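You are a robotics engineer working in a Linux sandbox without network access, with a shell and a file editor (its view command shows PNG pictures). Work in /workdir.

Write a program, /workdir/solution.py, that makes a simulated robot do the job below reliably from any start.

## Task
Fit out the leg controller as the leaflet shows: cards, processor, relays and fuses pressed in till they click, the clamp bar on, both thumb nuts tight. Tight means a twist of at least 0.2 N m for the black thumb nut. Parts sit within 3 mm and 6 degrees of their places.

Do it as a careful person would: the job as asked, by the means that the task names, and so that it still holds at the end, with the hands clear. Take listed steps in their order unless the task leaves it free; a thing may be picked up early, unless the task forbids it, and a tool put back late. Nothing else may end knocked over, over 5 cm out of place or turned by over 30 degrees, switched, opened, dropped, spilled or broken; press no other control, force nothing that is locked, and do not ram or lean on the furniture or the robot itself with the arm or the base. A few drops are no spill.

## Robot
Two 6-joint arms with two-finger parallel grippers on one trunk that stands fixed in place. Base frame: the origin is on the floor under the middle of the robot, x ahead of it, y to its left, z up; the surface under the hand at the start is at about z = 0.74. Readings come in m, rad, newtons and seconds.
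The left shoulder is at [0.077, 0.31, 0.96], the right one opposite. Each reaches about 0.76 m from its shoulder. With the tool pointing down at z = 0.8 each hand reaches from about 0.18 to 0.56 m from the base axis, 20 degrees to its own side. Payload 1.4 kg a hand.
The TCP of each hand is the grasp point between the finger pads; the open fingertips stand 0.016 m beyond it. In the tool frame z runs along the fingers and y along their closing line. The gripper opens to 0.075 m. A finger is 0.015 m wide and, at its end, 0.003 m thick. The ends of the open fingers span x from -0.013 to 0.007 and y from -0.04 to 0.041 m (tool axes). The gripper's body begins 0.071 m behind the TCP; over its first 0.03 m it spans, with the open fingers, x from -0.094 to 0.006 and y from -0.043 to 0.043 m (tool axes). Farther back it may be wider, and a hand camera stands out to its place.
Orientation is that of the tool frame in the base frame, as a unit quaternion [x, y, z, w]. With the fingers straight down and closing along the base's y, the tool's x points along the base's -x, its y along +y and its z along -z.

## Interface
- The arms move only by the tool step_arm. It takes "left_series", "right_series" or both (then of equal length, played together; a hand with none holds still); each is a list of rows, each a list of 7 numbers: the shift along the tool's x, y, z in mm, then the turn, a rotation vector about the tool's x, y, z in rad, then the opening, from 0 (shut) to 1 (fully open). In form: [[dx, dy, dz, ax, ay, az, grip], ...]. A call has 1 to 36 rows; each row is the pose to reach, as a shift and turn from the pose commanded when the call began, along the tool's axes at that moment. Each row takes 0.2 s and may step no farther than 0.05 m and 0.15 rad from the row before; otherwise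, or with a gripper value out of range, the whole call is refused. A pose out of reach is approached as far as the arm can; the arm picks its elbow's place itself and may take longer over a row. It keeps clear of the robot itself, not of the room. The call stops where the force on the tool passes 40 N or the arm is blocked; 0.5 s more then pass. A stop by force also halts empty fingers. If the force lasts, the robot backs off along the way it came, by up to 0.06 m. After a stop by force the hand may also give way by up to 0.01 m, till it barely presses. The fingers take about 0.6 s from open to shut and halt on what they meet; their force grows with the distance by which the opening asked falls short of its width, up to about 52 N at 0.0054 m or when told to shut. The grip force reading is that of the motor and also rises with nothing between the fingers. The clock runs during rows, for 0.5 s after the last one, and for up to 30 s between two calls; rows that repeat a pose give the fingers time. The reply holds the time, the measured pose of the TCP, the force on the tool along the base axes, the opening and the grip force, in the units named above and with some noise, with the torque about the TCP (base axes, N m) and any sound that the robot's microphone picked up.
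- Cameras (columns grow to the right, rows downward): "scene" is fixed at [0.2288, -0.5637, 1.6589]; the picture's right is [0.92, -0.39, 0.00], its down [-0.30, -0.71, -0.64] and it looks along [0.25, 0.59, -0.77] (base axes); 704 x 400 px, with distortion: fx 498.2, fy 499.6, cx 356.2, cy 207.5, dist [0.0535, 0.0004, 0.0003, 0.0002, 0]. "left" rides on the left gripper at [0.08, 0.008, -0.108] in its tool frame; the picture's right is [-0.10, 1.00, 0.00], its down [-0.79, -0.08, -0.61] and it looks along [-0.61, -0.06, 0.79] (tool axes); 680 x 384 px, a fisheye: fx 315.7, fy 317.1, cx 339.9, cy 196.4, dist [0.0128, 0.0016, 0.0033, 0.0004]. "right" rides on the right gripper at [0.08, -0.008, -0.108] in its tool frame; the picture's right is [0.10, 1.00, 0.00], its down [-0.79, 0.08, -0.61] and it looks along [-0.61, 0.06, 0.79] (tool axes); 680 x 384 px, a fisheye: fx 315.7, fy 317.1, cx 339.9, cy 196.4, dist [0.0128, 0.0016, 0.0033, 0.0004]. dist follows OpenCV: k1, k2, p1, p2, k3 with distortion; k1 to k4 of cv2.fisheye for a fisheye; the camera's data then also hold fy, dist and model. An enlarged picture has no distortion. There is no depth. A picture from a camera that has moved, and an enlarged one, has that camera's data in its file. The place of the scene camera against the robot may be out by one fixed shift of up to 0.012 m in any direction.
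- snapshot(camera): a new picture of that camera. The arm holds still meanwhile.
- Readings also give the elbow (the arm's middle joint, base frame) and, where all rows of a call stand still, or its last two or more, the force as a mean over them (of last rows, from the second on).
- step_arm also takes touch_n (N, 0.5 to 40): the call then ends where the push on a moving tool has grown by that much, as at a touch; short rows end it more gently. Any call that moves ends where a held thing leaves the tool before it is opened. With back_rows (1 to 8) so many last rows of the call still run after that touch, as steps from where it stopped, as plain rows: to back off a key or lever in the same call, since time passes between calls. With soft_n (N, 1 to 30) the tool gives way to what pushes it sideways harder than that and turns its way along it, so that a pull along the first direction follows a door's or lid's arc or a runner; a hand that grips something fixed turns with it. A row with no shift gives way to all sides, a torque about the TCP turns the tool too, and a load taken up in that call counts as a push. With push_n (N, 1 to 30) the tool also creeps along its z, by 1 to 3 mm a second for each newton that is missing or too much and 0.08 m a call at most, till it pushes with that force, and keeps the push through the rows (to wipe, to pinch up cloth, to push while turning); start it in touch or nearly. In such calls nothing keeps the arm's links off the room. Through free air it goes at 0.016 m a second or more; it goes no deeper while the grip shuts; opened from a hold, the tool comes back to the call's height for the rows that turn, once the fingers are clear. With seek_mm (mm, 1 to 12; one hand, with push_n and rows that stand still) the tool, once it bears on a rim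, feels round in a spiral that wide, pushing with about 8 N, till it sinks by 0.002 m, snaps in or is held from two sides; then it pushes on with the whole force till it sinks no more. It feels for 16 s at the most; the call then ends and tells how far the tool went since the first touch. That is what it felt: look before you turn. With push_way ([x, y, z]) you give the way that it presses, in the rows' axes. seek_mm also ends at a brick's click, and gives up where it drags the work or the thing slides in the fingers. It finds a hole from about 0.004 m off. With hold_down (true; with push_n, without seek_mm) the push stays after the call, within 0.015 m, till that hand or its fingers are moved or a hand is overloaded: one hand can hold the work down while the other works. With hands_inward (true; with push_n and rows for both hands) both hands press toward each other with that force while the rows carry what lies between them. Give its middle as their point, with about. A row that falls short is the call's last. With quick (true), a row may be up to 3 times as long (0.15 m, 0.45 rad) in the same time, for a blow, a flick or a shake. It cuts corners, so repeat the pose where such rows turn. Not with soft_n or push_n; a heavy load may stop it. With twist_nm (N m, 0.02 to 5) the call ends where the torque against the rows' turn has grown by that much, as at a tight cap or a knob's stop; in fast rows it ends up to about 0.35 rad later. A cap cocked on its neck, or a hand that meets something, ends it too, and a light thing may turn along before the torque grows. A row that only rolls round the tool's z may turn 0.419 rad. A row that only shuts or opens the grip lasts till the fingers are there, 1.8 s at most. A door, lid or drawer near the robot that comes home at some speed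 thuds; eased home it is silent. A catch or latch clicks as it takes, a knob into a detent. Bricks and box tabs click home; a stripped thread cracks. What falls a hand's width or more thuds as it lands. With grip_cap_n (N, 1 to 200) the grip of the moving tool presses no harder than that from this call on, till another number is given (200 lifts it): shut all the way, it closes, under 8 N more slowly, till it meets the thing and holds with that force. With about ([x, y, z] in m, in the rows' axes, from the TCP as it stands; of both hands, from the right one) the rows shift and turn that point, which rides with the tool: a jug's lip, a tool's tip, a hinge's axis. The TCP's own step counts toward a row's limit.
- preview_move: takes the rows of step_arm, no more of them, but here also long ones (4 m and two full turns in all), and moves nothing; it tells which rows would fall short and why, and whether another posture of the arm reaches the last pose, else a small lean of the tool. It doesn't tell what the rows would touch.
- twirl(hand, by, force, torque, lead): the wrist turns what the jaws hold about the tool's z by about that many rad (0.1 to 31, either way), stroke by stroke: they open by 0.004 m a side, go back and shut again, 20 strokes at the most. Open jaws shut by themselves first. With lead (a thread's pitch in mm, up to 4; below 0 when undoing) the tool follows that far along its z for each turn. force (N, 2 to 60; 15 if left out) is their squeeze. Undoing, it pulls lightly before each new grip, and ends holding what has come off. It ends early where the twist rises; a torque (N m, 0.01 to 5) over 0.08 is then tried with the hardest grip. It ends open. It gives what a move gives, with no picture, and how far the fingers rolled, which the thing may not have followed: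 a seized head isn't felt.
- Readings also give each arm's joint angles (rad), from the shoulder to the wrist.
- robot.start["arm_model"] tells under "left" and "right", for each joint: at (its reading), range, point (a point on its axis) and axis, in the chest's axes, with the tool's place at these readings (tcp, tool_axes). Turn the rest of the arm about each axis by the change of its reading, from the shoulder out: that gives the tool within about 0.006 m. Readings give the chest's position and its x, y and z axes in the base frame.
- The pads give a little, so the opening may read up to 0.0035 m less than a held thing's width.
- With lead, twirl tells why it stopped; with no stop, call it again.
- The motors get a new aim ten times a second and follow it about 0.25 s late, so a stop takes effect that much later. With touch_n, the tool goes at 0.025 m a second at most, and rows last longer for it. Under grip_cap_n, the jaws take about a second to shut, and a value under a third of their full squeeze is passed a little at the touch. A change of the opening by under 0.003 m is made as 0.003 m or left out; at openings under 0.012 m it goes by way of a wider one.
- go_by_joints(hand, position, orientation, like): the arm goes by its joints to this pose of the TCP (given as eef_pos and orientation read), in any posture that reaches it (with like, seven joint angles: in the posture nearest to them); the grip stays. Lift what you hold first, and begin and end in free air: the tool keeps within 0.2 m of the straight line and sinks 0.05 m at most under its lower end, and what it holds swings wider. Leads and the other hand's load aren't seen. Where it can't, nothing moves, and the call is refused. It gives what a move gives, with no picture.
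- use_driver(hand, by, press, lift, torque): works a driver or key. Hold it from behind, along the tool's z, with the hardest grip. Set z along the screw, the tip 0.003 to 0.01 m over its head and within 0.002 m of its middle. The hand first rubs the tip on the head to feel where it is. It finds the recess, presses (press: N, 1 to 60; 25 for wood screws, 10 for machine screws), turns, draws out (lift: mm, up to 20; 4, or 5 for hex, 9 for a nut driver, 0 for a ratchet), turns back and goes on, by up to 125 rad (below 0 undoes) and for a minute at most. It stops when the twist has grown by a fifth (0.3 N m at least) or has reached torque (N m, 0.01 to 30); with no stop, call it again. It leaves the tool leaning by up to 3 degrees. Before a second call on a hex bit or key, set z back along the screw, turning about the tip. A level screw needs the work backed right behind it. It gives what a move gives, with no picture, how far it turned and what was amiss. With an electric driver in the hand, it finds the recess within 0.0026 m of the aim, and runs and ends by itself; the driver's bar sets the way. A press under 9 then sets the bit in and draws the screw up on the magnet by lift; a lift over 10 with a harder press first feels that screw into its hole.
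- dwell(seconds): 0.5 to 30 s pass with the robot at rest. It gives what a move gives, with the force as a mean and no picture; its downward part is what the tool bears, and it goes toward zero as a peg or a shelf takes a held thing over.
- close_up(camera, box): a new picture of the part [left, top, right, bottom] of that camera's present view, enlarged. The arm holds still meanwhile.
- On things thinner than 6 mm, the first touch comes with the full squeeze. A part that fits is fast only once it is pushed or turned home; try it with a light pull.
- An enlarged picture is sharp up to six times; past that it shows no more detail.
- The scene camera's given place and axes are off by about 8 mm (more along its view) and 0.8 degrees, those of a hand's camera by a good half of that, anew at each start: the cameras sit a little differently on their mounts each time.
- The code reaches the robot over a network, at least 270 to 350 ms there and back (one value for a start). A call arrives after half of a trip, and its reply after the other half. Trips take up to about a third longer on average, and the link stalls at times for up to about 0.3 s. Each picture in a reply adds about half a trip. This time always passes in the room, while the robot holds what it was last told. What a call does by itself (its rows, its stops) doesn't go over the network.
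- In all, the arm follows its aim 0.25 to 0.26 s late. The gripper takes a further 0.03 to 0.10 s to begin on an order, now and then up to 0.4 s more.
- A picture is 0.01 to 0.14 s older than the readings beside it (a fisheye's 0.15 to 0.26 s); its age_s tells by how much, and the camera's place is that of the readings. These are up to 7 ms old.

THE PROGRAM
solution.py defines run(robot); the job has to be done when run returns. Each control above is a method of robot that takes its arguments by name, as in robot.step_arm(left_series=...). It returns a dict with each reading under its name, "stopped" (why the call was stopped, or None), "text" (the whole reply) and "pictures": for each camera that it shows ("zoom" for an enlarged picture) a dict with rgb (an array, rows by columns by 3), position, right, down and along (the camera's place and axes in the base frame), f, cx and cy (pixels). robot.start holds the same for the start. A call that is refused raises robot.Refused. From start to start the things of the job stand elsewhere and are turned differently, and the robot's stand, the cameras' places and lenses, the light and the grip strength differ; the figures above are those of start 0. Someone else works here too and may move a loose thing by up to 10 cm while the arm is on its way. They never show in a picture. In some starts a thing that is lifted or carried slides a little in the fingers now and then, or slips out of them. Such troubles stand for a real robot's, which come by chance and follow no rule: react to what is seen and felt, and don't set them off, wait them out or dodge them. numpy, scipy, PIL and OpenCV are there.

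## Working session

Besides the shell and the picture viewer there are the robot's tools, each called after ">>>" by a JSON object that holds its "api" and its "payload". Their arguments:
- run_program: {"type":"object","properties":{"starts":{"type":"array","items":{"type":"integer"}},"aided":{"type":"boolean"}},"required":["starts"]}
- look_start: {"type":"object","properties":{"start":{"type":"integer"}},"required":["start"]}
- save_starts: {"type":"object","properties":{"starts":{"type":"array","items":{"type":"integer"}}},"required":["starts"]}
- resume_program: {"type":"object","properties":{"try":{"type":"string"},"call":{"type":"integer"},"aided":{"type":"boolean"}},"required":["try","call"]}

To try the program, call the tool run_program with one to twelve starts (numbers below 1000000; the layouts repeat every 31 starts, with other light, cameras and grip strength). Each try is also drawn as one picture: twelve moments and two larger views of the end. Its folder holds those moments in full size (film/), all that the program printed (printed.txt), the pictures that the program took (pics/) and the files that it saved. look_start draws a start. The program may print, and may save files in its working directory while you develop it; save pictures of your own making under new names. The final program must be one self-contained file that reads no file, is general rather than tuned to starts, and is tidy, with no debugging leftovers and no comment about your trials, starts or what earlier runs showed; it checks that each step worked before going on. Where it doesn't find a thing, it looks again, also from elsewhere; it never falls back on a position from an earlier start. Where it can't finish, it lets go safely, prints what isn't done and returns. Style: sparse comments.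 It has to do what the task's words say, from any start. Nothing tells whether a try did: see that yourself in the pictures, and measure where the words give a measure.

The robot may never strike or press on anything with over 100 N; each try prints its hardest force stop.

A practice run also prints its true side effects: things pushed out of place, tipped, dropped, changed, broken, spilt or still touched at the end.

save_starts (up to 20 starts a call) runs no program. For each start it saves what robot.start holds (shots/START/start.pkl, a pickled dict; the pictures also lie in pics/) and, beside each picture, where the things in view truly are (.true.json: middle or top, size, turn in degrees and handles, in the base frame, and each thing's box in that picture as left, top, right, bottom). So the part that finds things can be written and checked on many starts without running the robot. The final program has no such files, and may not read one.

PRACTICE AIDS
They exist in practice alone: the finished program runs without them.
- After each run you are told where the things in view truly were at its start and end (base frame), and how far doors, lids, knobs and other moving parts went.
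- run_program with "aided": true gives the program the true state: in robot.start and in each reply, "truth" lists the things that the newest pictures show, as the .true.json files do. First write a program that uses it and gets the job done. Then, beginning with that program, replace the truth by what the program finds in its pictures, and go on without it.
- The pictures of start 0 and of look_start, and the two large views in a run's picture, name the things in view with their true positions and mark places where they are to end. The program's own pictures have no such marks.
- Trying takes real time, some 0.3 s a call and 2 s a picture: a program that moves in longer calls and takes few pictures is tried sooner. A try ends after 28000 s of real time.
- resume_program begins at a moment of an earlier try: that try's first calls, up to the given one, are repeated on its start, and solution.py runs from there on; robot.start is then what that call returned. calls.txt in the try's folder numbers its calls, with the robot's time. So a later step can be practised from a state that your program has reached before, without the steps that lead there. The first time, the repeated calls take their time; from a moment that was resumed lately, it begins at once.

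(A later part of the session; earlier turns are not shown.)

```bash
cd /workdir && cat src/55_grasps.py src/27_kinds.py
```

```text
# ---------------------------------------------------------------- grasps, and the way from hand to hand

HANDOVER_COST = 3.0
RELEASE = 4.0    # how far each finger opens to let go
EYE = (80.0, 0.0, -108.0)
NUT_WIDTH, PITCH, STROKE_STEP = 25.4, 1.0, 0.115
FREE_TWIST, NUT_TWIST = 0.13, 0.36    # N m, the wrist's friction included
LEANS = np.array([rot(EZ * turn) @ rot(EY * lean) @ rot(EX * side) @ DOWN for turn in np.arange(24) * 15 * DEG
                  for lean in np.arange(-45, 46, 7.5) * DEG for side in np.arange(-4, 5) * 0.22])


class Grasps:
    """Poses of the tool in a part's frame; alike ones are of the same `sort`."""

    def __init__(self, T, width, cost, lever, sort):
        self.T, self.width, self.cost, self.lever, self.sort = T, width, cost, lever, sort

    def __len__(self):
        return len(self.cost)

    def __getitem__(self, i):
        return Grasps(self.T[i], self.width[i], self.cost[i], self.lever[i], self.sort[i])

    def costing(self, cost):
        return Grasps(self.T, self.width, cost, self.lever, self.sort)

    @staticmethod
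    def joined(sets):
        return Grasps(*[np.concatenate([getattr(g, a) for g in sets]) for a in ('T', 'width', 'cost', 'lever', 'sort')])

    def under(self, symmetries):
        return Grasps.joined([Grasps(S @ self.T, self.width, self.cost, self.lever, self.sort * 32 + k)
                              for k, S in enumerate(symmetries)])

    def varied(self, count):
        """The cheapest grasp of each sort, cheapest first."""
        order = np.argsort(self.cost, kind='stable')[:np.isfinite(self.cost).sum()]
        return self[order[np.sort(np.unique(self.sort[order], return_index=True)[1])[:count]]]


def face_grasps(kind, number, axis, ranges, cost):
    low, high = np.array(ranges, float).T
    middle, width, across = (low + high) / 2, high[axis] - low[axis], np.eye(3)[axis]
    lines = [np.linspace(a, b, min(int((b - a) / 1.5), 60) + 1) if k != axis and b - a > 2 else [(a + b) / 2]
             for k, (a, b) in enumerate(ranges)]
    face = np.array(list(itertools.product(*lines))) - middle
    pitch = max(3.0, (high - low).max() / 16)
    wire, sets = kind.model.wire(2.5), []
    for k, side in itertools.product(range(24), (1, -1)):
        R = frame(rot(across * k * 15 * DEG) @ np.roll(across, 1), side * across)
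        x, _, z = (face @ R).T
        reach = x.max() // pitch + 2
        spots = np.array([(a, 0, z.min() + depth - TIP_Z) for a in np.arange(-reach, reach + 1) * pitch
                          for depth in (5, 6.2, 7.4, 8.6, 10, 12, 14, 17, 20, 24, 28) if depth < np.ptp(z) + 8])
        x, z = x - spots[:, :1], z - spots[:, 2:]
        touched = (z < TIP_Z - 1.2) & (z > -12) & (x < FINGER_EDGE - 1.2) & (x > swept_edge(z) + 1.6)
        share = touched / (touched.sum(1, keepdims=True) + 1e-9)
        centre = share @ face
        size = np.sqrt(np.maximum(share @ (face * face).sum(1) - (centre * centre).sum(1), 0))
        finger, body = hand_distance(((wire - middle) @ R)[None] - spots[:, None], width)
        i = np.flatnonzero((size > 1.9) & (finger.min(1) > -0.75) & (body.min(1) > 8))
        for spare in (1.5, 5.5):
            poses = poses_of(np.tile(R, (len(i), 1, 1)), middle + spots[i] @ R.T)
            i = i[kind.model.distance(hand_at(poses, width + 2 * spare, FINGER_POINTS)).min(1, initial=9) > 0.9]
        lever = np.linalg.norm((centre[i] + middle - kind.model.centre * EZ)[:, :2] * (1 - across[:2]), axis=1)
        costs = cost + 3 * np.maximum(1 - size[i] / 5, 0) + 0.6 * np.linalg.norm(centre[i], axis=1) / kind.model.radius
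        place = np.round(centre[i] @ R / (2 * pitch)) @ [1, 0, 40] + 400
        sets.append(Grasps(poses_of(np.tile(R, (len(i), 1, 1)), middle + spots[i] @ R.T), np.full(len(i), width),
                           costs, lever, ((number * 24 + k) * 2 + (side > 0)) * 1000 + place.astype(int)))
    return Grasps.joined(sets)


@functools.lru_cache(None)
def grasps_of(kind):
    return Grasps.joined([face_grasps(kind, number, *face) for number, face in enumerate(kind.faces)])


def alike(poses, others):
    """Which poses are nearly the same as one of the others."""
    return ((np.einsum('nij,kij->nk', poses[:, :3, :3], others[:, :3, :3]) > 2.85) &
            (np.linalg.norm(poses[:, None, :3, 3] - others[:, :3, 3], axis=2) < 12)).any(1)


def posture_costs(arm, poses, ways=()):
    """What it costs the arm to reach each pose and to leave it by the given shifts; inf where it cannot."""
    q, margin = arm.joints(poses)
    stretched = np.interp(q[:, 2], [0.57, 0.7, 0.85, 1.05], [7, 2.5, 0.7, 0])
    for way in ways:
        margin = np.minimum(margin, arm.joints(poses_of(poses[:, :3, :3], poses[:, :3, 3] + way))[1] + 0.04)
    return np.where(margin > 0.06, 8 * np.maximum(0.25 - margin, 0) + stretched, np.inf)


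def way_up(poses):
    """The steepest direction that lies between the fingers."""
    y = poses[..., :3, 1]
    return unit(EZ - y * y[..., 2:] - 0.01 * poses[..., :3, 2])


def pick_costs(arm, heights, poses, widths):
    """What it costs to shut the fingers at each pose, and how far each finger should stand off beforehand."""
    ways = way_up(poses)
    cost = posture_costs(arm, poses, [45 * ways, 45 * EZ]) + 3 * poses[:, 2, 1] ** 2 + 0.4 * (1 + poses[:, 2, 2])
    i = np.flatnonzero(np.isfinite(cost) & (poses[:, 2, 2] < 0.05) & (ways[:, 2] > 0.5))
    i = i[heights.above(hand_at(poses[i], widths[i] + 4, TIP_POINTS)).min(1) > 0.4]
    cost[i] += heights.crowding(poses[i], widths[i] + 8)
    i = i[np.isfinite(cost[i])]
    play, stand_off = np.full(len(poses), -1.0), np.zeros(len(poses))
    for spare in (2.0, 3.0, 4.0, 5.5):
        room = np.minimum(heights.room(poses[i], widths[i] + 2 * spare) + 0.3, spare - 0.5)
        better = i[room > play[i]]
        play[better], stand_off[better] = room[room > play[i]], spare
        i = i[(room >= spare - 0.5)]
    i = np.flatnonzero(play > 0)
    aslant = i[ways[i, 2] < 0.98]
    for back in (6, 14, 28):
        raised = poses_of(poses[aslant, :3, :3], poses[aslant, :3, 3] + back * ways[aslant])
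        play[aslant[heights.room(raised, widths[aslant] + 2 * stand_off[aslant]) < 0]] = -1
    cost[i] += 0.6 * np.maximum(1.5 - heights.above(hand_at(poses[i], widths[i] + 2 * stand_off[i],
                                                             FINGER_POINTS)).min(1), 0)
    return np.where(play > 0, cost + np.interp(play, [0.3, 1.3, 2.4, 3.5, 5], [5, 2.2, 0.9, 0.3, 0]), np.inf), stand_off


def blindness(grasps):
    """What it costs to hold the bar so that neither hole shows between the camera and the fingers."""
    x, _, z = spread(np.linalg.inv(grasps), [(x, 0, BAR_HEIGHT / 2) for x, _ in POSTS]).T
    return np.interp(np.arctan2(80 - x, z + 108) / DEG, [4, 8, 26, 32], [2.5, 0, 0, 2.5]).min(0)


def lean_costs(poses):
    lean = 1 + poses[:, 2, 2]
    return 3 * lean + 12 * lean ** 2


def view_costs(heights, poses, target):
    """What it costs that the camera has a flat or hidden view of a point from each tool pose."""
    eyes = spread(poses, [EYE])[:, 0]
    return np.interp(unit(eyes - target)[:, 2], [0.14, 0.39, 0.6], [3, 0.5, 0]) + 1.2 * ~heights.in_sight(eyes, target)


def seat_costs(arm, heights, kind, seat, grasps, slack=0.0):
    """What it costs to set a part on a seat with each grasp, for each way round that it fits.

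    With `slack`, the fingers need only take the part to that far above its seat.
    """
    seat = shifted(seat, slack * EZ)
    poses = (seat @ kind.symmetries[:, None] @ grasps.T).reshape(-1, 4, 4)
    widths = np.tile(grasps.width, len(kind.symmetries))
    cost = np.full(len(poses), np.inf)
    i = np.flatnonzero(poses[:, 2, 2] < 0.05)
    cost[i] = posture_costs(arm, poses[i], [EZ * (kind.travel + 25), 35 * way_up(poses[i])]) + lean_costs(poses[i])
    cost[i[heights.above(hand_at(poses[i], widths[i], TIP_POINTS)).min(1, initial=0) < 0]] = np.inf
    i = np.flatnonzero(np.isfinite(cost))
    cost[i] += heights.crowding(poses[i], widths[i] + 2 * RELEASE)
    play = np.minimum(heights.room(poses[i], widths[i] + 2 * RELEASE) + 1, heights.room(poses[i], widths[i]))
    over = heights.above(hand_at(poses[i], widths[i], FINGER_POINTS)).min(1, initial=np.inf)
    cost[i] += np.where((play > 0) & (over > 1.5), np.interp(play, [1, 2, 3, 5], [2.5, 1, 0.4, 0]), np.inf)
    cost[i] += np.interp(over, [1.5, 3, 5], [1.2, 0.4, 0])
    if kind is BARS:
        cost += np.tile(blindness(grasps.T), len(kind.symmetries))
    else:
        landed = (kind.travel + 6) * EZ
        cost[i] += view_costs(heights, poses_of(poses[i, :3, :3], poses[i, :3, 3] + landed), seat[:3, 3] + landed)
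    return cost.reshape(len(kind.symmetries), -1) + grasps.cost + grasps.lever * kind.fussiness


def fingertip_poses(arm, heights, point, shift=np.zeros(3)):
    """The ways to press down on a point with the shut fingers, and to shift it: (the tool's poses, their costs)."""
    tips = np.c_[[0.35, 0] - [5.85, 3] * np.clip(8 * LEANS[:, 2, :2], -1, 1), np.full(len(LEANS), TIP_Z)]
    poses = poses_of(LEANS, point - np.einsum('nij,nj->ni', LEANS, tips))
    wrists = spread(poses, [-TCP_IN_WRIST - [0, 0, WRIST]])[:, 0]
    cost = lean_costs(poses) + np.linalg.norm((wrists - point)[:, :2], axis=1) / 60
    cost += posture_costs(arm, poses, [35 * EZ, shift, shift + 35 * EZ])
    shares = np.linspace(0, 1, int(norm(shift) / 10) + 1)
    for share in shares:
        i = np.flatnonzero(np.isfinite(cost))
        there = poses_of(LEANS[i], poses[i, :3, 3] + share * shift)
        clear = heights.above(hand_at(there, 0, FINGER_POINTS), 2).min(1) > 2
        cost[i] += np.where(clear, heights.crowding(there, 0) / len(shares), np.inf)
    return poses[np.isfinite(cost)], cost[np.isfinite(cost)]


def fingertip_pose(arms, heights, point, shift=np.zeros(3)):
    """The best of those ways: (arm, the tool's pose)."""
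    options = [(cost, arm, T) for arm in arms for T, cost in zip(*fingertip_poses(arm, heights, point, shift))]
    return min(options, key=lambda option: option[0], default=(np.inf, None, None))[1:]


def free_shifts(arms, heights, part):
    """The shifts by which a part can slide, first those that leave it easiest to grip."""
    wire, grasps, options = apply(part.T, part.model.wire(2.0)), grasps_of(part.kind), []
    for k in range(16):
        steps = np.arange(0, 91, 3)[:, None] * rot(EZ * k * math.pi / 8)[:, 0]
        caught = (heights.above(wire + steps[:, None]) < -1.5).sum(1)
        for i in range(5, len(steps), 5):
            if caught[:i].max() <= caught[0] and not caught[i]:
                poses = heights.settled(part.model, shifted(part.T, steps[i])) @ grasps.T
                costs = np.min([pick_costs(arm, heights, poses, grasps.width)[0] for arm in arms], axis=0)
                options.append((np.minimum(np.sort(costs + grasps.cost)[:20], 15).mean() + 0.02 * norm(steps[i]), steps[i]))
    DEBUG and print('    shifts', [(round(c, 1), s[:2].round()) for c, s in sorted(options, key=lambda option: option[0])[:4]])
    return [shift for _, shift in sorted(options, key=lambda option: option[0])]


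def nut_strokes(arms, heights, seat):
    """The best way to turn a nut on its seat: (arm, the tool's poses along one clockwise stroke)."""
    turns = np.array([pose(rot(-EZ * k * STROKE_STEP)) for k in range(2 * round(2 * math.pi / STROKE_STEP))])
    options = []
    for arm, lean in itertools.product(arms, np.arange(-60, 61, 7.5) * DEG):
        R = rot(EY * lean) @ DOWN
        height = 6 + 5.5 * math.cos(lean) + 5.85 * abs(math.sin(lean))
        poses = seat @ turns @ pose(R, height * EZ - R @ [0.35, 0, TIP_Z - 5.5])
        cost = posture_costs(arm, poses, [8 * EZ, 35 * EZ]) + heights.crowding(poses, NUT_WIDTH + 12)
        cost[heights.above(hand_at(poses, NUT_WIDTH + 12, FINGER_POINTS)).min(1) < 4] = np.inf
        for n in range(5, 22):
            each = np.lib.stride_tricks.sliding_window_view(cost, n).max(1)
            i = int(each.argmin())
            options.append((each[i] + 4 / ((n - 2) * STROKE_STEP) + 3 * lean ** 2, arm, poses[i:i + n]))
    cost, arm, poses = min(options, key=lambda option: option[0])
    if np.isinf(cost):
        raise Trouble('a thumb nut cannot be reached')
    return arm, poses


def handover_costs(grasp, takers):
    """What it costs to take a part, with each of several grasps, from a hand that holds it so."""
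    play = hands_apart(grasp.T, grasp.width, takers.T, takers.width, RELEASE)
    return np.where(play > 1.5, HANDOVER_COST + np.interp(play, [1.5, 3, 6], [3, 1, 0]), np.inf)


TURNS = Rotation.random(500, random_state=1).as_matrix()
MEETING_PLACES = np.array(list(itertools.product((340, 400, 460), (-90, 0, 90), (860, 930))), float)


def meeting(giver, taker, heights, held, taken):
    """The pose of a part at which one hand can take it from the other, and what that costs."""
    def costs(poses):
        cost = 0.008 * np.abs(poses[:, 2, 3] - TABLE - 115)
        for arm, grasp in ((giver, held), (taker, taken)):
            tool = poses @ grasp.T
            cost += posture_costs(arm, tool, [-55 * tool[:, :3, 2]]) + 0.5 * np.maximum(tool[:, 2, 2], 0)
        for i in np.argsort(cost)[:min(40, np.isfinite(cost).sum())]:
            tools = np.array([backed(poses[i] @ g.T, d) for g in (held, taken) for d in (0, 55)])
            pts = hand_at(tools, 50, HAND_POINTS)
            links = [arm_links(arm.hand, arm.joints_at(T)[0]) for arm, T in ((giver, tools[0]), (taker, tools[2]))]
            if heights.above(pts, 14).min() > 35 and pts[..., 0].min() > 200 and \
                    np.linalg.norm(links[0][:, None] - links[1], axis=2).min() > 130:
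                return poses[i], cost[i]
        return None, np.inf

    T, cost = costs(poses_of(np.repeat(TURNS, len(MEETING_PLACES), 0), np.tile(MEETING_PLACES, (len(TURNS), 1))))
    jitter = np.random.default_rng(0).normal(size=(400, 6))
    for scale in (1.0, 0.5) * (T is not None):
        near = poses_of(Rotation.from_rotvec(jitter[:, :3] * 0.2 * scale).as_matrix() @ T[:3, :3],
                        T[:3, 3] + jitter[:, 3:] * 20 * scale)
        T, cost = min((T, cost), costs(near), key=lambda option: option[1])
    return T, max(cost, 0)


class Route:
    """The cheapest ways to get a part of one kind onto one of the given seats."""

    def __init__(self, arms, heights, kind, seats, failed=()):
        self.arms, self.heights, self.kind, self.seats, self.failed = arms, heights, kind, seats, failed
        self.grasps = grasps_of(kind)
        self.direct = {arm: self.seat_costs(arm, self.grasps).min((0, 1)) + self.shunning(arm, self.grasps)
                       for arm in arms}
        self.ends = {}

    def shunning(self, arm, grasps):
        """What it costs that grasps are like those with which this arm has failed."""
        cost = np.zeros(len(grasps))
        for hand, T in self.failed:
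            cost += 2.0 * (hand == arm.hand) * alike(grasps.T, self.kind.symmetries @ T)
        return cost

    def other(self, arm):
        return self.arms[1 - self.arms.index(arm)]

    def seat_costs(self, arm, grasps, slack=0.0):
        return np.array([seat_costs(arm, self.heights, self.kind, seat, grasps, slack) for seat in self.seats])

    def all_round(self, grasps, count):
        grasps = grasps.varied(count)
        return grasps.under(self.kind.symmetries).varied(2 * count) if self.kind.round else grasps

    def takers(self, arm, handovers):
        """Grasps of this arm with what it costs to finish from each, with so many more handovers."""
        if (arm, handovers) not in self.ends:
            if handovers == 0:
                ends = self.all_round(self.grasps.costing(self.direct[arm]), 260)
            else:
                onward = self.takers(self.other(arm), handovers - 1)[:120]
                ends = self.all_round(self.grasps, 500)
                ends = ends[np.random.default_rng(0).permutation(len(ends))[:150]]
                cost = [(handover_costs(ends[i], onward) + onward.cost).min(initial=np.inf) for i in range(len(ends))]
                ends = ends.costing(ends.cost + cost + 1 + self.shunning(arm, ends)).varied(150)
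            self.ends[arm, handovers] = ends
        return self.ends[arm, handovers]

    def handover(self, giver, holds, bound):
        """The cheapest of these holds to be handed on, if under `bound`: (cost, hold, the taker's grasp, where)."""
        best, taker = (bound, None, None, None), self.other(giver)
        for more in range(3):
            if not len(holds) or holds.cost[0] + (HANDOVER_COST + 1) * (more + 1) > best[0]:
                break
            takers, pairs = self.takers(taker, more), []
            limit = best[0]
            for i in range(len(holds)):
                some = np.flatnonzero(holds.cost[i] + HANDOVER_COST + takers.cost < limit)
                costs = holds.cost[i] + handover_costs(holds[i], takers[some]) + takers.cost[some]
                pairs += [(costs[j], i, some[j]) for j in np.argsort(costs)[:8] if costs[j] < limit]
                limit = min(limit, costs.min(initial=np.inf) + 3)
            for cost, i, j in sorted(pairs)[:25]:
                if cost + 0.5 < best[0]:
                    T, extra = meeting(giver, taker, self.heights, holds[i], takers[j])
                    if cost + extra < best[0]:
                        best = cost + extra, holds[i], takers[j], T
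        return best

    def start(self, part, heights, shunned=()):
        """The cheapest way to pick the part up: (cost, arm, grasp)."""
        grasps = self.grasps.under(self.kind.symmetries) if self.kind.round else self.grasps
        poses, options, picks = part.pose @ grasps.T, [(np.inf, None, None)], {}
        for arm in self.arms:
            cost = pick_costs(arm, heights, poses, grasps.width)[0]
            for tried in shunned:
                cost += 1.5 * alike(poses, tried[None])
            total = cost + np.resize(self.direct[arm], len(cost))
            options.append((total.min(), arm, grasps[total.argmin()]))
            picks[arm] = grasps.costing(cost + grasps.cost).varied(120)
        for arm in self.arms:
            cost, hold, _, _ = self.handover(arm, picks[arm], min(option[0] for option in options))
            if hold is not None:
                options.append((cost, arm, hold))
        return min(options, key=lambda option: option[0])
CONTACT_HEIGHT = 5.4    # how high a part stands when it meets its contacts


class Kind:
    """A sort of part: its looks, its seats on the chassis, and the pairs of faces that it can be held by.

    A pair of faces is (axis, the box between them as three ranges, what it costs to use it).
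    `travel` is how far the part sinks from where it first touches its seat;
    `fussiness` is the cost per mm of holding it off its middle meanwhile; `crown` is where to press it.
    """

    def __init__(self, name, model, colours, seats, travel, faces, crown=None, turns=1, fussiness=0.1):
        self.name, self.model, self.colours, self.travel, self.faces = name, model, colours, travel, faces
        self.seats = [pose(None, seat) for seat in seats]
        self.symmetries = np.array([pose(rot(EZ * 2 * math.pi * k / turns)) for k in range(turns)])
        self.round, self.fussiness, self.crown = turns > 4, fussiness, crown
        self.body = (model.low[0] + model.high[0]) / 2
        self.mouth = (travel + CONTACT_HEIGHT) / 2

    def nearest(self, T, like):
        """Of the poses that look the same as T, the one that is turned most like another."""
        if self.round:
            return pose(frame(T[:3, 2], like[:3, 1]), T[:3, 3])
        return min(T @ self.symmetries, key=lambda S: angle(S[:3, :3], like[:3, :3]))

    def turn(self, A, B):
        return angle(self.nearest(A, B)[:3, :3], B[:3, :3])

    def tumbled(self, T):
        """The other ways that the body can lie in the same place."""
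        out = []
        for R in Rotation.create_group('O').as_matrix():
            S = T @ pose(R, self.body - R @ self.body)
            if all(self.turn(S, other) > 0.5 for other in out):
                out.append(S)
        return out

    def squared(self, held):
        """A pose in the tool's frame, turned till the faces lie within a degree of the flat of the pads."""
        face = held[:3, np.abs(held[1, :3]).argmax()]
        skew = np.cross(face, EY) * np.sign(face[1]) * (not self.round)
        return turned(held, skew * max(1 - DEG / (norm(skew) + 1e-9), 0), apply(held, self.model.centre))

    def laid_flat(self, T):
        up = T[:3, np.abs(T[2, :3]).argmax()]
        return turned(T, np.cross(up, EZ) * np.sign(up[2]), apply(T, self.body))


CARDS = Kind('motor card', CARD, ['purple', 'gold'], CARD_SEATS, 7.55,
             [(0, [(-1.2, 9), (-15, 15), (13, 36)], 0), (1, [(-0.8, 0.8), (-22, 22), (0, 38)], 0.3),
              (1, [(1, 9), (-15.1, 15.1), (13, 36)], 0.2), (2, [(-0.8, 0.8), (-2, 19), (-7.5, 38)], 4)], (2, 0, 38))
PROCESSORS = Kind('processor', PROCESSOR, ['red', 'black'], [PROCESSOR_SEAT], 7.0,
                  [(0, [(-9, 9), (-9, 17), (4, 16)], 0), (1, [(-9, 9), (-9, 17), (4, 16)], 0),
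                   (0, [(-14, 14), (-27, 27), (2.5, 4)], 0.4), (1, [(-14, 14), (-27, 27), (2.5, 4)], 0.8)], (0, 0, 16))
RELAYS = Kind('relay', RELAY, ['blue'], RELAY_SEATS, 10.0,
              [(0, [(-11, 11), (-14, 14), (0, 25)], 0), (1, [(-11, 11), (-14, 14), (0, 25)], 0),
               (2, [(-6.5, 6.5), (-11, 11), (-10, 25)], 4)], (0, 0, 25), turns=2)
FUSE_KINDS = [Kind(colour + ' fuse', FUSES[colour], [colour], [seat], 10.8,
                   [(0, [(-4.3, 4.3), (-14.4, 14.4), (0, 21)], 0), (1, [(-4.2, 4.2), (-14.4, 14.4), (0, 21)], 0),
                    (2, [(-0.4, 0.4), (-12, 12), (-10.8, 21)], 4)], (0, 0, 21), turns=2)
              for colour, seat in zip(FUSE_COLOURS, FUSE_SEATS)][::-1]
BARS = Kind('clamp bar', BAR, ['orange'], [(0, 42, POST_TOP)], STUD_TOP - POST_TOP,
            [(1, [(-90, 90), (-10, 10), (0, 8)], 0), (2, [(-90, 90), (-10, 10), (0, 8)], 1)], turns=2, fussiness=0)
NUTS = Kind('thumb nut', NUT, ['dark', 'gold'], [(*post, POST_TOP + BAR_HEIGHT) for post in POSTS],
            STUD_TOP - POST_TOP - BAR_HEIGHT,
            [(1, [(-0.5, 0.5), (-12.7, 12.7), (5, 15)], 0), (2, [(-6, 6), (-6, 6), (0, 15)], 1)], turns=24)
HOLDERS = ([(CARDS, CARD_BOARD, (x, -58.1, 20.1)) for x in (-84, -28, 28, 84)] +
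           [(PROCESSORS, FUSE_BOARD, (-72, 25, 19.3))] + [(RELAYS, FUSE_BOARD, (x, 24.9, 22)) for x in (5, 77)] +
           [(kind, FUSE_BOARD, (x, -62.1, 23.2)) for kind in FUSE_KINDS for x in (-84, -28, 28, 84)])
KINDS = [CARDS, PROCESSORS, RELAYS, *FUSE_KINDS, BARS, NUTS]
```

```bash
cd /workdir && for d in runs/045_start*; do echo $d; grep -h '^time' $d/dbg.txt | tail -1; tail -1 $d/calls.txt | cut -c1-100; done; cat dev/rec.py; df -h . | tail -1; free -m; cat src/60_moves.py
```

```text
runs/045_start10
1140 2613.3 s step_arm
runs/045_start14
1319 2966.0 s step_arm
runs/045_start3
1223 2700.9 s step_arm
runs/045_start6
1529 3542.3 s step_arm
runs/045_start7
521 1002.8 s step_arm
runs/045_start9
1107 2399.0 s step_arm
import pickle as _pk, time as _time, os as _os
np.set_printoptions(precision=2, suppress=True, linewidth=170)
class Rec:
    def __init__(s, robot, pics=True):
        s.robot = robot; s.start = robot.start; s.Refused = robot.Refused
        s.f = open('log.pk', 'wb'); s.n = 0; s.pics = pics; s.F = None; s.truth = []
        s.put('start', {}, robot.start)
    def put(s, name, k, r):
        r = dict(r)
        P = {}
        for c, p in (r.get('pictures') or {}).items():
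            p = dict(p)
            rgb = p.pop('rgb')
            if s.pics: p['png'] = cv2.imencode('.jpg', rgb[..., ::-1], [cv2.IMWRITE_JPEG_QUALITY, 98, cv2.IMWRITE_JPEG_SAMPLING_FACTOR, cv2.IMWRITE_JPEG_SAMPLING_FACTOR_444])[1]
            P[c] = p
        r['pictures'] = P
        _pk.dump((s.n, name, k, r), s.f); s.f.flush()
    def note(s, k, **r):
        _pk.dump((s.n, 'note', k, r), s.f); s.f.flush()
    def __getattr__(s, name):
        fn = getattr(s.robot, name)
        def call(**k):
            if name == 'close_up' and s.F is not None:
                _os.makedirs('st', exist_ok=True); save(s, f'st/{s.n}.pk', F=s.F)
            r = fn(**k); s.n += 1
            s.truth = r.get('truth') or s.truth
            s.put(name, k, r)
            return r
        return call
def rpose(r, h):
    return pose(Rotation.from_quat(r[h + '_orientation']).as_matrix(), np.array(r[h + '_eef_pos']) * 1000)
def _named():
    out = {}
    for k, v in list(globals().items()):
        if isinstance(v, dict) and k.isupper():
            out.update({f'{k}:{j}': w for j, w in v.items() if type(w).__name__ in ('Model', 'Kind')})
        elif isinstance(v, list) and k == 'FUSE_KINDS':
            out.update({f'{k}:{j}': w for j, w in enumerate(v)})
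        elif type(v).__name__ in ('Model', 'Kind') or (isinstance(v, type) and v.__module__ == Rec.__module__): out[k] = v
    return out
def save(robot, name, **k):
    ids = {id(v): n for n, v in _named().items()}; ids[id(robot)] = 'ROBOT'
    class P(_pk.Pickler):
        def persistent_id(s, o):
            if type(o).__name__ == 'View': return 'NONE'
            if isinstance(o, dict) and 'pictures' in o and o['pictures']: return 'NONE'
            return ids.get(id(o))
    with open(name if '.' in name else f'/workdir/tmp/{name}.pk', 'wb') as f: P(f).dump(k)
def restore(robot, name):
    G = _named(); G['ROBOT'] = robot; G['NONE'] = None
    class U(_pk.Unpickler):
        def persistent_load(s, n): return G[n]
    return U(open(name if '.' in name else f'/workdir/tmp/{name}.pk', 'rb')).load()
/dev/vda        252G  9.0G   73G  12% /
               total        used        free      shared  buff/cache   available
Mem:            3984         388        3484          13         369        3595
Swap:              0           0           0
# ---------------------------------------------------------------- getting about, and looking round

PARKED = {hand: ik(hand, pose(DOWN, [270, SIDE[hand] * 450, 980]))[0] for hand in HANDS}
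UNKNOWN = Model([box((350, 800), (-600, 600), (TABLE, TABLE + STUD_TOP), 'mat')])
SURVEY = [(500, 30), (430, 110), (610, 110), (610, 300), (430, 300), (430, 490), (610, 490)]


class Scout:
    def __init__(self, robot):
        self.robot, self.world = robot, World()
        self.arms = [Arm(robot, hand, self.world.estimate) for hand in HANDS]
        self.failed = {kind: [] for kind in KINDS}
        self.random = np.random.default_rng(0)
        self.surveyed, self.trouble = False, None

    def other(self, arm):
        return self.arms[1 - self.arms.index(arm)]

    def release(self, arm):
        part, arm.part = arm.part, None
        if part:
            part.T, part.arm = part.pose, None

    def lose(self, part, how):
        if part.arm:
            self.release(part.arm)
        self.world.parts.remove(part)
        raise Lost(f'the {part.kind.name} {how}', part.centre)

    def heights(self, *without):
        things = self.world.things([*without, *(arm.part for arm in self.arms)])
        return Heights(things if self.world.parts else things + [(UNKNOWN, np.eye(4))])

    def cloud(self, arm, poses):
        """Points on the hand and on its load, at each tool pose."""
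        pts = hand_at(poses, max(arm.gap, arm.opening), HAND_POINTS)
        return np.concatenate([pts, spread(poses @ arm.part.held, arm.part.model.wire(8.0))], 1) if arm.part else pts

    def apart(self, arm, poses):
        """How far the hand and its load are from the other hand and its load, at each tool pose."""
        other = self.other(arm)
        theirs = spread(np.linalg.inv(poses), self.cloud(other, other.pose[None])[0])
        mine = apply(inv(other.pose), self.cloud(arm, poses))
        return np.min([d.min(1) for d in hand_distance(mine, other.gap) + hand_distance(theirs, arm.gap)], axis=0)

    def clearances(self, arm, heights, way):
        """How far the hand and its load stay from everything, along a way through joint readings."""
        qs = np.vstack([np.linspace(a, b, int(np.abs(b - a).max() / 0.04) + 2) for a, b in zip(way, way[1:])])
        poses = np.array([arm.pose_at(q) for q in qs])
        pts, other = self.cloud(arm, poses), self.other(arm)
        links = np.array([arm_links(arm.hand, q) for q in qs])[:, :, None] - arm_links(other.hand, other.q)
        free = [np.minimum(heights.above(pts, 14), pts[..., 0] - 90).min(1), self.apart(arm, poses),
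                np.linalg.norm(links, axis=3).min((1, 2)) - 100]
        return np.min(free, axis=0), poses[:, :3, 3]

    def travel(self, arm, goal, hold=3):
        """Go to the given joint readings, over and round all that is in the way."""
        heights, start, up = self.heights(), ik(arm.hand, arm.aim)[0], np.array([0, -1.0, 0, 0, 0, 0])
        ways = [[start, goal]]
        for d in (0.12, 0.25, 0.45):
            ways += [[start, (start + goal) / 2 + d * up, goal], [start, start + d * up, goal + d * up, goal]]
        back = [arm.joints_at(backed(arm.pose_at(q), 60)) for q in (start, goal)]
        (out, _), (back_in, _) = [(q, m) if m > 0 else (end, 0) for (q, m), end in zip(back, (start, goal))]
        for d in (0, 0.25, 0.45):
            ways.append([start, out, out + d * up, back_in + d * up, back_in, goal])
        ways.append([start, out, out + 0.3 * up, PARKED[arm.hand], back_in + 0.3 * up, back_in, goal])
        shortfalls = []
        for way in ways:
            free, path = self.clearances(arm, heights, way)
            need = np.minimum.reduce([np.full(len(free), 22.0)] + [
                free[k] - 2 + 0.2 * np.linalg.norm(path - path[k], axis=1) for k in (0, -1)])
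            shortfalls.append((need - free).max())
            if shortfalls[-1] <= 0:
                break
        DEBUG and len(shortfalls) > 1 and print('      way', np.round(shortfalls))
        if min(shortfalls) > 14 or free[-1] < -12:
            raise Trouble(f'the {arm.hand} arm has no free way')
        arm.sweep(ways[int(np.argmin(shortfalls))][1:], hold)

    def go(self, arm, T, hold=3):
        q, margin = arm.joints_at(T)
        if margin < -0.02:
            raise Trouble(f'a place is out of the {arm.hand} arm\'s reach')
        self.travel(arm, q, hold)

    def park(self, arm):
        if np.abs(arm.q - PARKED[arm.hand]).max() > 0.15:
            self.travel(arm, PARKED[arm.hand], hold=0)

    def look(self, arm, point=None, radius=None):
        view = arm.look(point, radius)
        self.world.take_bearings(view)
        return view

    def view_of(self, point, distance, radius=None, earlier=(), arms=None):
        """Take a picture of a place with the free hand that is best put for it."""
        heights, eyes = self.heights(), [view.T[:3, 3] for view in earlier]
        options = [(*vantage(arm, heights, point, distance, eyes), arm) for arm in arms or self.arms if not arm.part]
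        q, _, arm = min(options, key=lambda o: o[1] - 0.005 * SIDE[o[2].hand] * point[1])
        if q is None:
            raise Trouble('a place cannot be looked at')
        self.park(self.other(arm))
        arm.opening = FULL_GAP
        self.travel(arm, q)
        return self.look(arm, point, radius) if radius else self.look(arm)

    def ready(self):
        """Learn where each camera sits, and clear the table."""
        unsure = [arm for arm in self.arms if not arm.calibrate()]
        for arm in self.arms:
            self.park(arm)
        for arm in unsure:
            for x, y in SURVEY[::-1]:
                self.view_of(np.array([x, SIDE[arm.hand] * y, TABLE]), 320, arms=[arm])
                if arm.calibrate():
                    break
            self.park(arm)

    def survey(self):
        """Look over the whole bench, each time from other places, and note what is found."""
        world, views, wander = self.world, [], 50 * self.surveyed
        self.surveyed = True
        for arm in sorted(self.arms, key=lambda a: -np.abs(a.q - PARKED[a.hand]).max()):
            for k, (x, y) in enumerate(SURVEY):
                point = np.append([x, SIDE[arm.hand] * y] + wander * self.random.uniform(-1, 1, 2), TABLE + 15)
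                views.append(self.view_of(point, 320 if k else 370, earlier=views[-1:] * (wander > 0), arms=[arm]))
                for board in (CARD_BOARD, FUSE_BOARD):
                    if arm.settled and board not in world.estimate.found:
                        world.find_mark(board, views[-1])
        if not all(arm.settled for arm in self.arms):
            raise Trouble('the chassis was not found')
        world.estimate.fix(CHASSIS)
        world.review(views)
        if not world.fixtures:
            world.find_leaflet(views)
        world.refresh(views)
        world.find_parts(views, *BENCH)

    def search_near(self, point, reach):
        views = []
        for x, y in ((-1, 0), (0, 1), (1, 0), (0, -1)):
            views.append(self.view_of(np.append(point[:2] + 0.4 * reach * np.array([x, y]), TABLE + 15),
                                      200 + reach, earlier=views))
        self.world.refresh(views)
        self.world.find_parts(views, point[:2] - reach - 40, point[:2] + reach + 40)

    def inspect(self, part):
        """Look at a loose part closely from several sides, till it is sure how it lies."""
        world, views, kind = self.world, [], part.kind
        centre = part.centre
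        while len(views) < 2 or (len(views) < 4 and (found.score < 0.35 or found.doubt > 0.88)):
            views.append(self.view_of(centre, 170 + part.model.radius, 45 + part.model.radius, views))
            if len(views) > 1:
                others = world.things([part], centre, 50 + part.model.radius)
                if kind is BARS:
                    found = world.refine(kind, part.T, views, others, 8)
                    found.doubt = 0
                else:
                    found = world.recognise(kind, centre, views, others, [part.T])
                DEBUG and print('    inspect', kind.name, round(found.score, 2), round(found.doubt, 2), fmt(found.T), round(kind.turn(found.T, part.T) / DEG), (found.centre - centre).round(1))
                if found.score < 0.1:
                    break
        if found.score < 0.22:
            self.lose(part, 'is not where it was')
        part.T, part.score = found.T, found.score
        world.refresh(views, [part])
        world.find_parts(views, centre[:2] - 70, centre[:2] + 70)
```

```bash
cd /workdir && cat src/50_world.py
```

```text
# ---------------------------------------------------------------- what lies where

BENCH = (290, -660), (810, 680)
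MARK_COLOURS = {CHASSIS: ('pcb', PCB_TOP), CARD_BOARD: ('mat', 11), FUSE_BOARD: ('mat', 11)}
LOOKALIKES = {'green': ('green',), 'red': ('red', 'orange'), 'orange': ('orange', 'red', 'brass'),
              'yellow': ('yellow', 'brass'), 'dark': MATERIALS}
WHITE = 200.0
VIEW_PLAY = 0.7


class Part:
    def __init__(self, kind, T, score):
        self.kind, self.model, self.T, self.score = kind, kind.model, T, score
        self.arm = self.held = self.width = self.seat = None
        self.doubt, self.tried = 1.0, []

    @property
    def pose(self):
        if self.arm:
            return self.arm.pose @ self.held
        return self.T

    @property
    def centre(self):
        return apply(self.pose, self.model.centre)


class World:
    def __init__(self):
        self.estimate = Estimate()
        self.parts = []
        self.fixtures = []

    @property
    def chassis(self):
        return self.estimate.place(CHASSIS)

    def over_chassis(self, point):
        return bool(np.all(np.abs(apply(inv(self.chassis), point)[:2]) < [120, 75]))

    def loose(self, kind=None):
        return [p for p in self.parts if p.arm is None and p.seat is None and kind in (None, p.kind)]

    def missing(self, kind):
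        return len(kind.seats) - sum(p.kind is kind for p in self.parts)

    def marks(self):
        return [(model, self.estimate.place(model)) for model in self.estimate.found]

    def things(self, without=(), near=None, reach=70):
        """(model, pose) of all things but those named, or of those near a point."""
        out = [(model, T) for model, T in self.marks() + self.fixtures if model not in without]
        out += [(p.model, p.pose if p.seat is None else self.chassis @ p.seat) for p in self.parts if p not in without]
        return [(m, T) for m, T in out if near is None or norm(apply(T, m.centre) - near) < m.radius + reach]

    def find_mark(self, model, view):
        """Search one view for the chassis or a board that is not known yet."""
        colour, height = MARK_COLOURS[model]
        ground = Ground(view, *BENCH, TABLE + height, 4.0)
        for other, T in self.marks():
            ground.open *= 1 - ground.cover(other, T, 8)
        if ground.mask(colour).sum() * 16 < 9000:
            return False
        starts = flat_guesses(model, colour, [ground], TABLE, 4)
        if not starts:
            return False
        held = stiffness(4, 20) if model is CHASSIS else stiffness([0.5, 0.5, 4], [12, 12, 2])
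        starts = [shifted(T, d) for T in starts for d in ([0, 0, 0], [9, 0, 0], [-9, 0, 0], [0, 9, 0], [0, -9, 0])]
        fit = best_fit(model, starts, [view], error=12, held=held, count=400)
        if fit.quality < 0.45 or fit.seen < 120 or overlap(model, fit.T, colour, view)[0] < 0.55:
            return False
        if model is not CHASSIS:
            twin = FUSE_BOARD if model is CARD_BOARD else CARD_BOARD
            if fit_pose(twin, fit.T, [view], error=2, held=held, count=400).quality > fit.quality - 0.08:
                return False
        self.estimate.add(model, fit.T)
        view.arm.correct(model, fit, view)
        view.arm.settled = True
        return True

    def find_leaflet(self, views):
        grounds = [Ground(view, *BENCH, TABLE, 6.0) for view in views]
        for ground in grounds:
            for model, T in self.marks():
                ground.open *= 1 - ground.cover(model, T, 8)
        fits = [fit_pose(LEAFLET, T, views, self.marks(), 30, stiffness([1, 1, 8], [25, 25, 2]), play=2)
                for T in flat_guesses(LEAFLET_FOOT, 'white', grounds, TABLE, 3)]
        fits = sorted((fit for fit in fits if fit.quality > 0.4), key=lambda fit: -fit.quality * fit.seen)
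        self.fixtures = [(LEAFLET, fit.T) for fit in fits[:1]]

    def take_bearings(self, view):
        """Correct the estimate by the marks in a new view."""
        arm = view.arm
        if not arm.settled:
            if CHASSIS in self.estimate.found:
                self.recover(CHASSIS, view)
            else:
                self.find_mark(CHASSIS, view)
            if not arm.settled:
                return
            self.white_balance(view)
        for model, T in self.marks():
            if view.inside(view.project(apply(T, model.wire(12.0)))[0]).mean() > 0.15:
                arm.locate(model, view, self.things([model], apply(T, model.centre), 140))

    def review(self, views):
        """Put earlier views right by what is known now."""
        for view in views:
            self.estimate.moved(view.arm.hand, np.ones(6))
            view.T = view.arm.pose_at(view.q) @ view.arm.mount
            self.take_bearings(view)
            self.estimate.moved(view.arm.hand, np.ones(6))

    def recover(self, model, view):
        """Find a known mark again where the arm's or the mark's place is far out."""
        colour, height = MARK_COLOURS[model]
        known = self.estimate.place(model)
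        ground = Ground(view, known[:2, 3] - 260, known[:2, 3] + 260, TABLE + height, 4.0)
        starts = [T for T in flat_guesses(model, colour, [ground], TABLE, 4) if angle(T[:3, :3], known[:3, :3]) < 1]
        starts = [shifted(T, d) for T in starts + [known]
                  for d in ([0, 0, 0], [9, 0, 0], [-9, 0, 0], [0, 9, 0], [0, -9, 0])]
        fit = best_fit(model, starts, [view], self.things([model]), error=12, held=stiffness(4, 20), count=400)
        if fit.quality < 0.45 or fit.seen < 100:
            return False
        view.arm.correct(model, fit, view)
        view.arm.settled = True
        return True

    def white_balance(self, view):
        spots = np.array([(x + a, y + b, z) for x, y, z in CARD_SEATS for a in (-4, 4) for b in range(-20, 21, 4)])
        uv = view.project(apply(self.chassis, spots))[0]
        uv = uv[view.inside(uv, 2) & (view.cast(self.marks(), uv)[1] == MAT['white'])]
        if len(uv) > 15:
            view.arm.white = np.median(view.sample(uv[None])[0], axis=0) / view.gain
            view.arm.gain = np.clip(WHITE / view.arm.white, 0.75, 1.8)
            view.balance(view.arm.gain)

    def score(self, kind, fit, others):
        """How well a fitted pose agrees with the pictures' edges and colours, and with resting on something."""
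        shares, areas = np.array([overlap(kind.model, fit.T, kind.colours[0], v, others) for v in fit.views]).T
        return fit.quality * float(shares @ areas / (areas.sum() + 20)) * self.rests(kind, fit.T, others)

    def rests(self, kind, T, others):
        if T[2, 3] > TABLE + 110 or any(p.arm and norm(p.centre - T[:3, 3]) < 60 for p in self.parts):
            return 1.0
        pts = kind.model.wire(3.0)
        world = apply(T, pts)
        gaps = np.min([world[:, 2] - TABLE] + [m.distance(apply(inv(S), world)) for m, S in others], axis=0)
        sunk = -min(gaps[pts[:, 2] >= 0].min(), (world[:, 2] - TABLE).min())
        return float(step(sunk, 9, 2.5) * step(gaps.min(), 12, 3)) * 0.7 + 0.3

    def best_views(self, point, views, others, count=3):
        """Up to `count` views that show a point large, unhidden and from different sides."""
        rated = []
        ring = np.array([[0, 0, 8], [12, 0, 6], [-12, 0, 6], [0, 12, 6], [0, -12, 6]])
        for view in views:
            uv, depth = view.project(point + ring)
            shown = view.inside(uv, 3) & (view.cast(others, uv)[0] > depth - 15)
            if shown.mean() > 0.5:
                rated.append((shown.mean() ** 2 * view.f / depth[0], unit(view.T[:3, 3] - point), view))
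        out = []
        while rated and len(out) < count:
            _, way, view = rated.pop(int(np.argmax([r[0] for r in rated])))
            out.append(view)
            rated = [(worth * (0.5 + 0.5 * step(norm(w - way), 0.05, 0.4)), w, v) for worth, w, v in rated]
        return out

    def recognise(self, kind, point, views, others, starts=()):
        """The part of that kind near the point, as it fits best; its doubt is how near another way of lying comes."""
        starts = list(starts)
        for view in views[:2]:
            starts += guesses(kind.model, kind.colours, view, point, others, reach=kind.model.radius / 3, keep=7)
        found = self.candidates(kind, starts, views, others)
        if found[0].score > 0.12:
            starts = kind.tumbled(kind.laid_flat(found[0].T))
            if np.abs(found[0].T[2, :3]).max() < math.cos(12 * DEG):
                starts += kind.tumbled(found[0].T)
            found += self.candidates(kind, starts, views, others)
        best = max(found, key=lambda part: part.score)
        best.doubt = max([0] + [p.score / (best.score + 1e-6) for p in found if kind.turn(p.T, best.T) > 25 * DEG])
        return best

    def candidates(self, kind, starts, views, others):
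        rough = [fit_pose(kind.model, T, views, others, 5, stiffness(15, 6), 90, finest=1, play=VIEW_PLAY)
                 for T in starts]
        kept = []
        for fit in sorted(rough, key=lambda fit: -self.score(kind, fit, others)):
            if len(kept) < 4 and all(kind.turn(fit.T, k.T) > 6 * DEG or norm(fit.centre - k.centre) > 2 for k in kept):
                kept.append(fit)
        return sorted((self.refine(kind, fit.T, fit.views, others) for fit in kept), key=lambda part: -part.score)

    def refine(self, kind, T, views, others, error=2.0):
        fit = fit_pose(kind.model, T, views, others, error, stiffness(10, 4), 160, play=VIEW_PLAY)
        return Part(kind, fit.T, self.score(kind, fit, others))

    def find_at(self, views, places):
        """Look for missing parts in places where they stand upright."""
        for kind, board, place in places:
            if self.missing(kind) and board in self.estimate.found:
                T = self.estimate.place(board) @ pose(None, place)
                centre = apply(T, kind.model.centre)
                others = self.things(near=centre)
                shown = self.best_views(centre, views, others)
                if shown and all(norm(p.centre - centre) > 10 for p in self.parts):
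                    part = self.refine(kind, T, shown, others, 3)
                    DEBUG and part.score > 0.1 and print('   holder', kind.name, centre.round(), round(part.score, 2))
                    if part.score > 0.27:
                        self.parts.append(part)

    def unexplained(self, ground, colour):
        covered = np.zeros(ground.open.shape, np.uint8)
        for model, T in self.things():
            if model is CHASSIS or model not in MARK_COLOURS:
                covered |= ground.cover(model, T, 2, LOOKALIKES.get(colour, ()) if model is CHASSIS else None)
        return ground.open * (1 - covered)

    def lift(self, point, colour, views):
        """Slide a point along the best view's ray to where the other views have that colour, too."""
        eye = views[0].T[:3, 3]
        floor = TABLE + (PCB_TOP if self.over_chassis(point) else 0)
        heights = floor + np.arange(4, 42, 2.0)
        along = eye + (point - eye) * ((heights - eye[2]) / (point[2] - eye[2]))[:, None]
        cloud = along[:, None] + np.array(list(itertools.product((-9, -3, 3, 9), (-9, -3, 3, 9), (0,))))
        agree = sum(v.mask(colour, v.project(cloud)[0], v.level_for(point, 3)).mean(1) for v in views)
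        weight = np.exp(12 * (agree - agree.max()) - 0.5 * ((heights - floor - 18) / 12) ** 2)
        return weight @ along / weight.sum()

    def refresh(self, views, but=()):
        """Put the loose parts that the views show right, and forget those that are gone."""
        for part in self.loose():
            others = self.things([part], part.centre)
            shown = self.best_views(part.centre, views, others)
            if part not in but and part.kind is not BARS and len(shown) > 1:
                found = self.refine(part.kind, part.T, shown, others, 4)
                if found.score < 0.2:
                    self.parts.remove(part)
                elif found.score > part.score - 0.1:
                    part.T, part.score = found.T, found.score

    def find_bar(self, views, grounds):
        for start in flat_guesses(BAR, 'orange', grounds, TABLE + 15, 1):
            centre = apply(start, BAR.centre)
            others = self.things(near=centre, reach=130)
            shown = [self.best_views(apply(start, [x, 0, 8]), views, others, 2) for x in (-90, 0, 90)]
            shown = list(dict.fromkeys(v for some in shown for v in some))
            starts = [shifted(start, start[:3, :3] @ [x, 0, z]) for x in (-12, 0, 12) for z in (-12, 4)]
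            fit = best_fit(BAR, starts, shown, others, error=9, held=stiffness([3, 3, 5], 12), play=VIEW_PLAY)
            score = self.score(BARS, fit, others) if shown else 0
            if score > 0.25:
                self.parts.append(Part(BARS, fit.T, score))

    def find_parts(self, views, low, high):
        """Add the parts that show in the views, between two corners, and are not known yet."""
        grounds = [Ground(view, low, high, TABLE + 18, 2.0) for view in views]
        if self.missing(BARS):
            self.find_bar(views, grounds)
        self.find_at(views, HOLDERS)
        kinds = [k for k in KINDS if k is not BARS]
        for colour in dict.fromkeys(k.colours[0] for k in kinds):
            masks, spent = None, np.ones(grounds[0].open.shape, np.float32)
            for _ in range(9):
                wanted = [k for k in kinds if k.colours[0] == colour and self.missing(k)]
                if not wanted:
                    break
                masks = masks or [g.mask(colour) for g in grounds]
                opens = [self.unexplained(g, colour) for g in grounds]
                evidence = cv2.GaussianBlur(sum(m * o for m, o in zip(masks, opens)), (0, 0), 3)
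                evidence *= spent / (cv2.GaussianBlur(sum(g.open for g in grounds), (0, 0), 3) + 0.3)
                at = np.unravel_index(evidence.argmax(), evidence.shape)
                if evidence[at] < 0.12:
                    break
                point = grounds[0].point(at)
                others = self.things(near=point)
                shown = self.best_views(point, views, others)
                cv2.circle(spent, (int(at[1]), int(at[0])), 7, 0, -1)
                if shown:
                    point = self.lift(point, colour, shown)
                    found = [self.recognise(k, point, shown, others) for k in wanted]
                    part = max(found, key=lambda p: p.score)
                    DEBUG and print('   cand', colour, point.round(), round(float(evidence[at]), 2), len(shown), [round(float(p.score), 2) for p in found])
                    if part.score > 0.25:
                        self.parts.append(part)
        if self.estimate.touched:
            self.find_at(views, [(kind, CHASSIS, seat[:3, 3] + share * kind.travel * EZ)
                                 for kind in KINDS for seat in kind.seats for share in (0.05, 0.55)])
```

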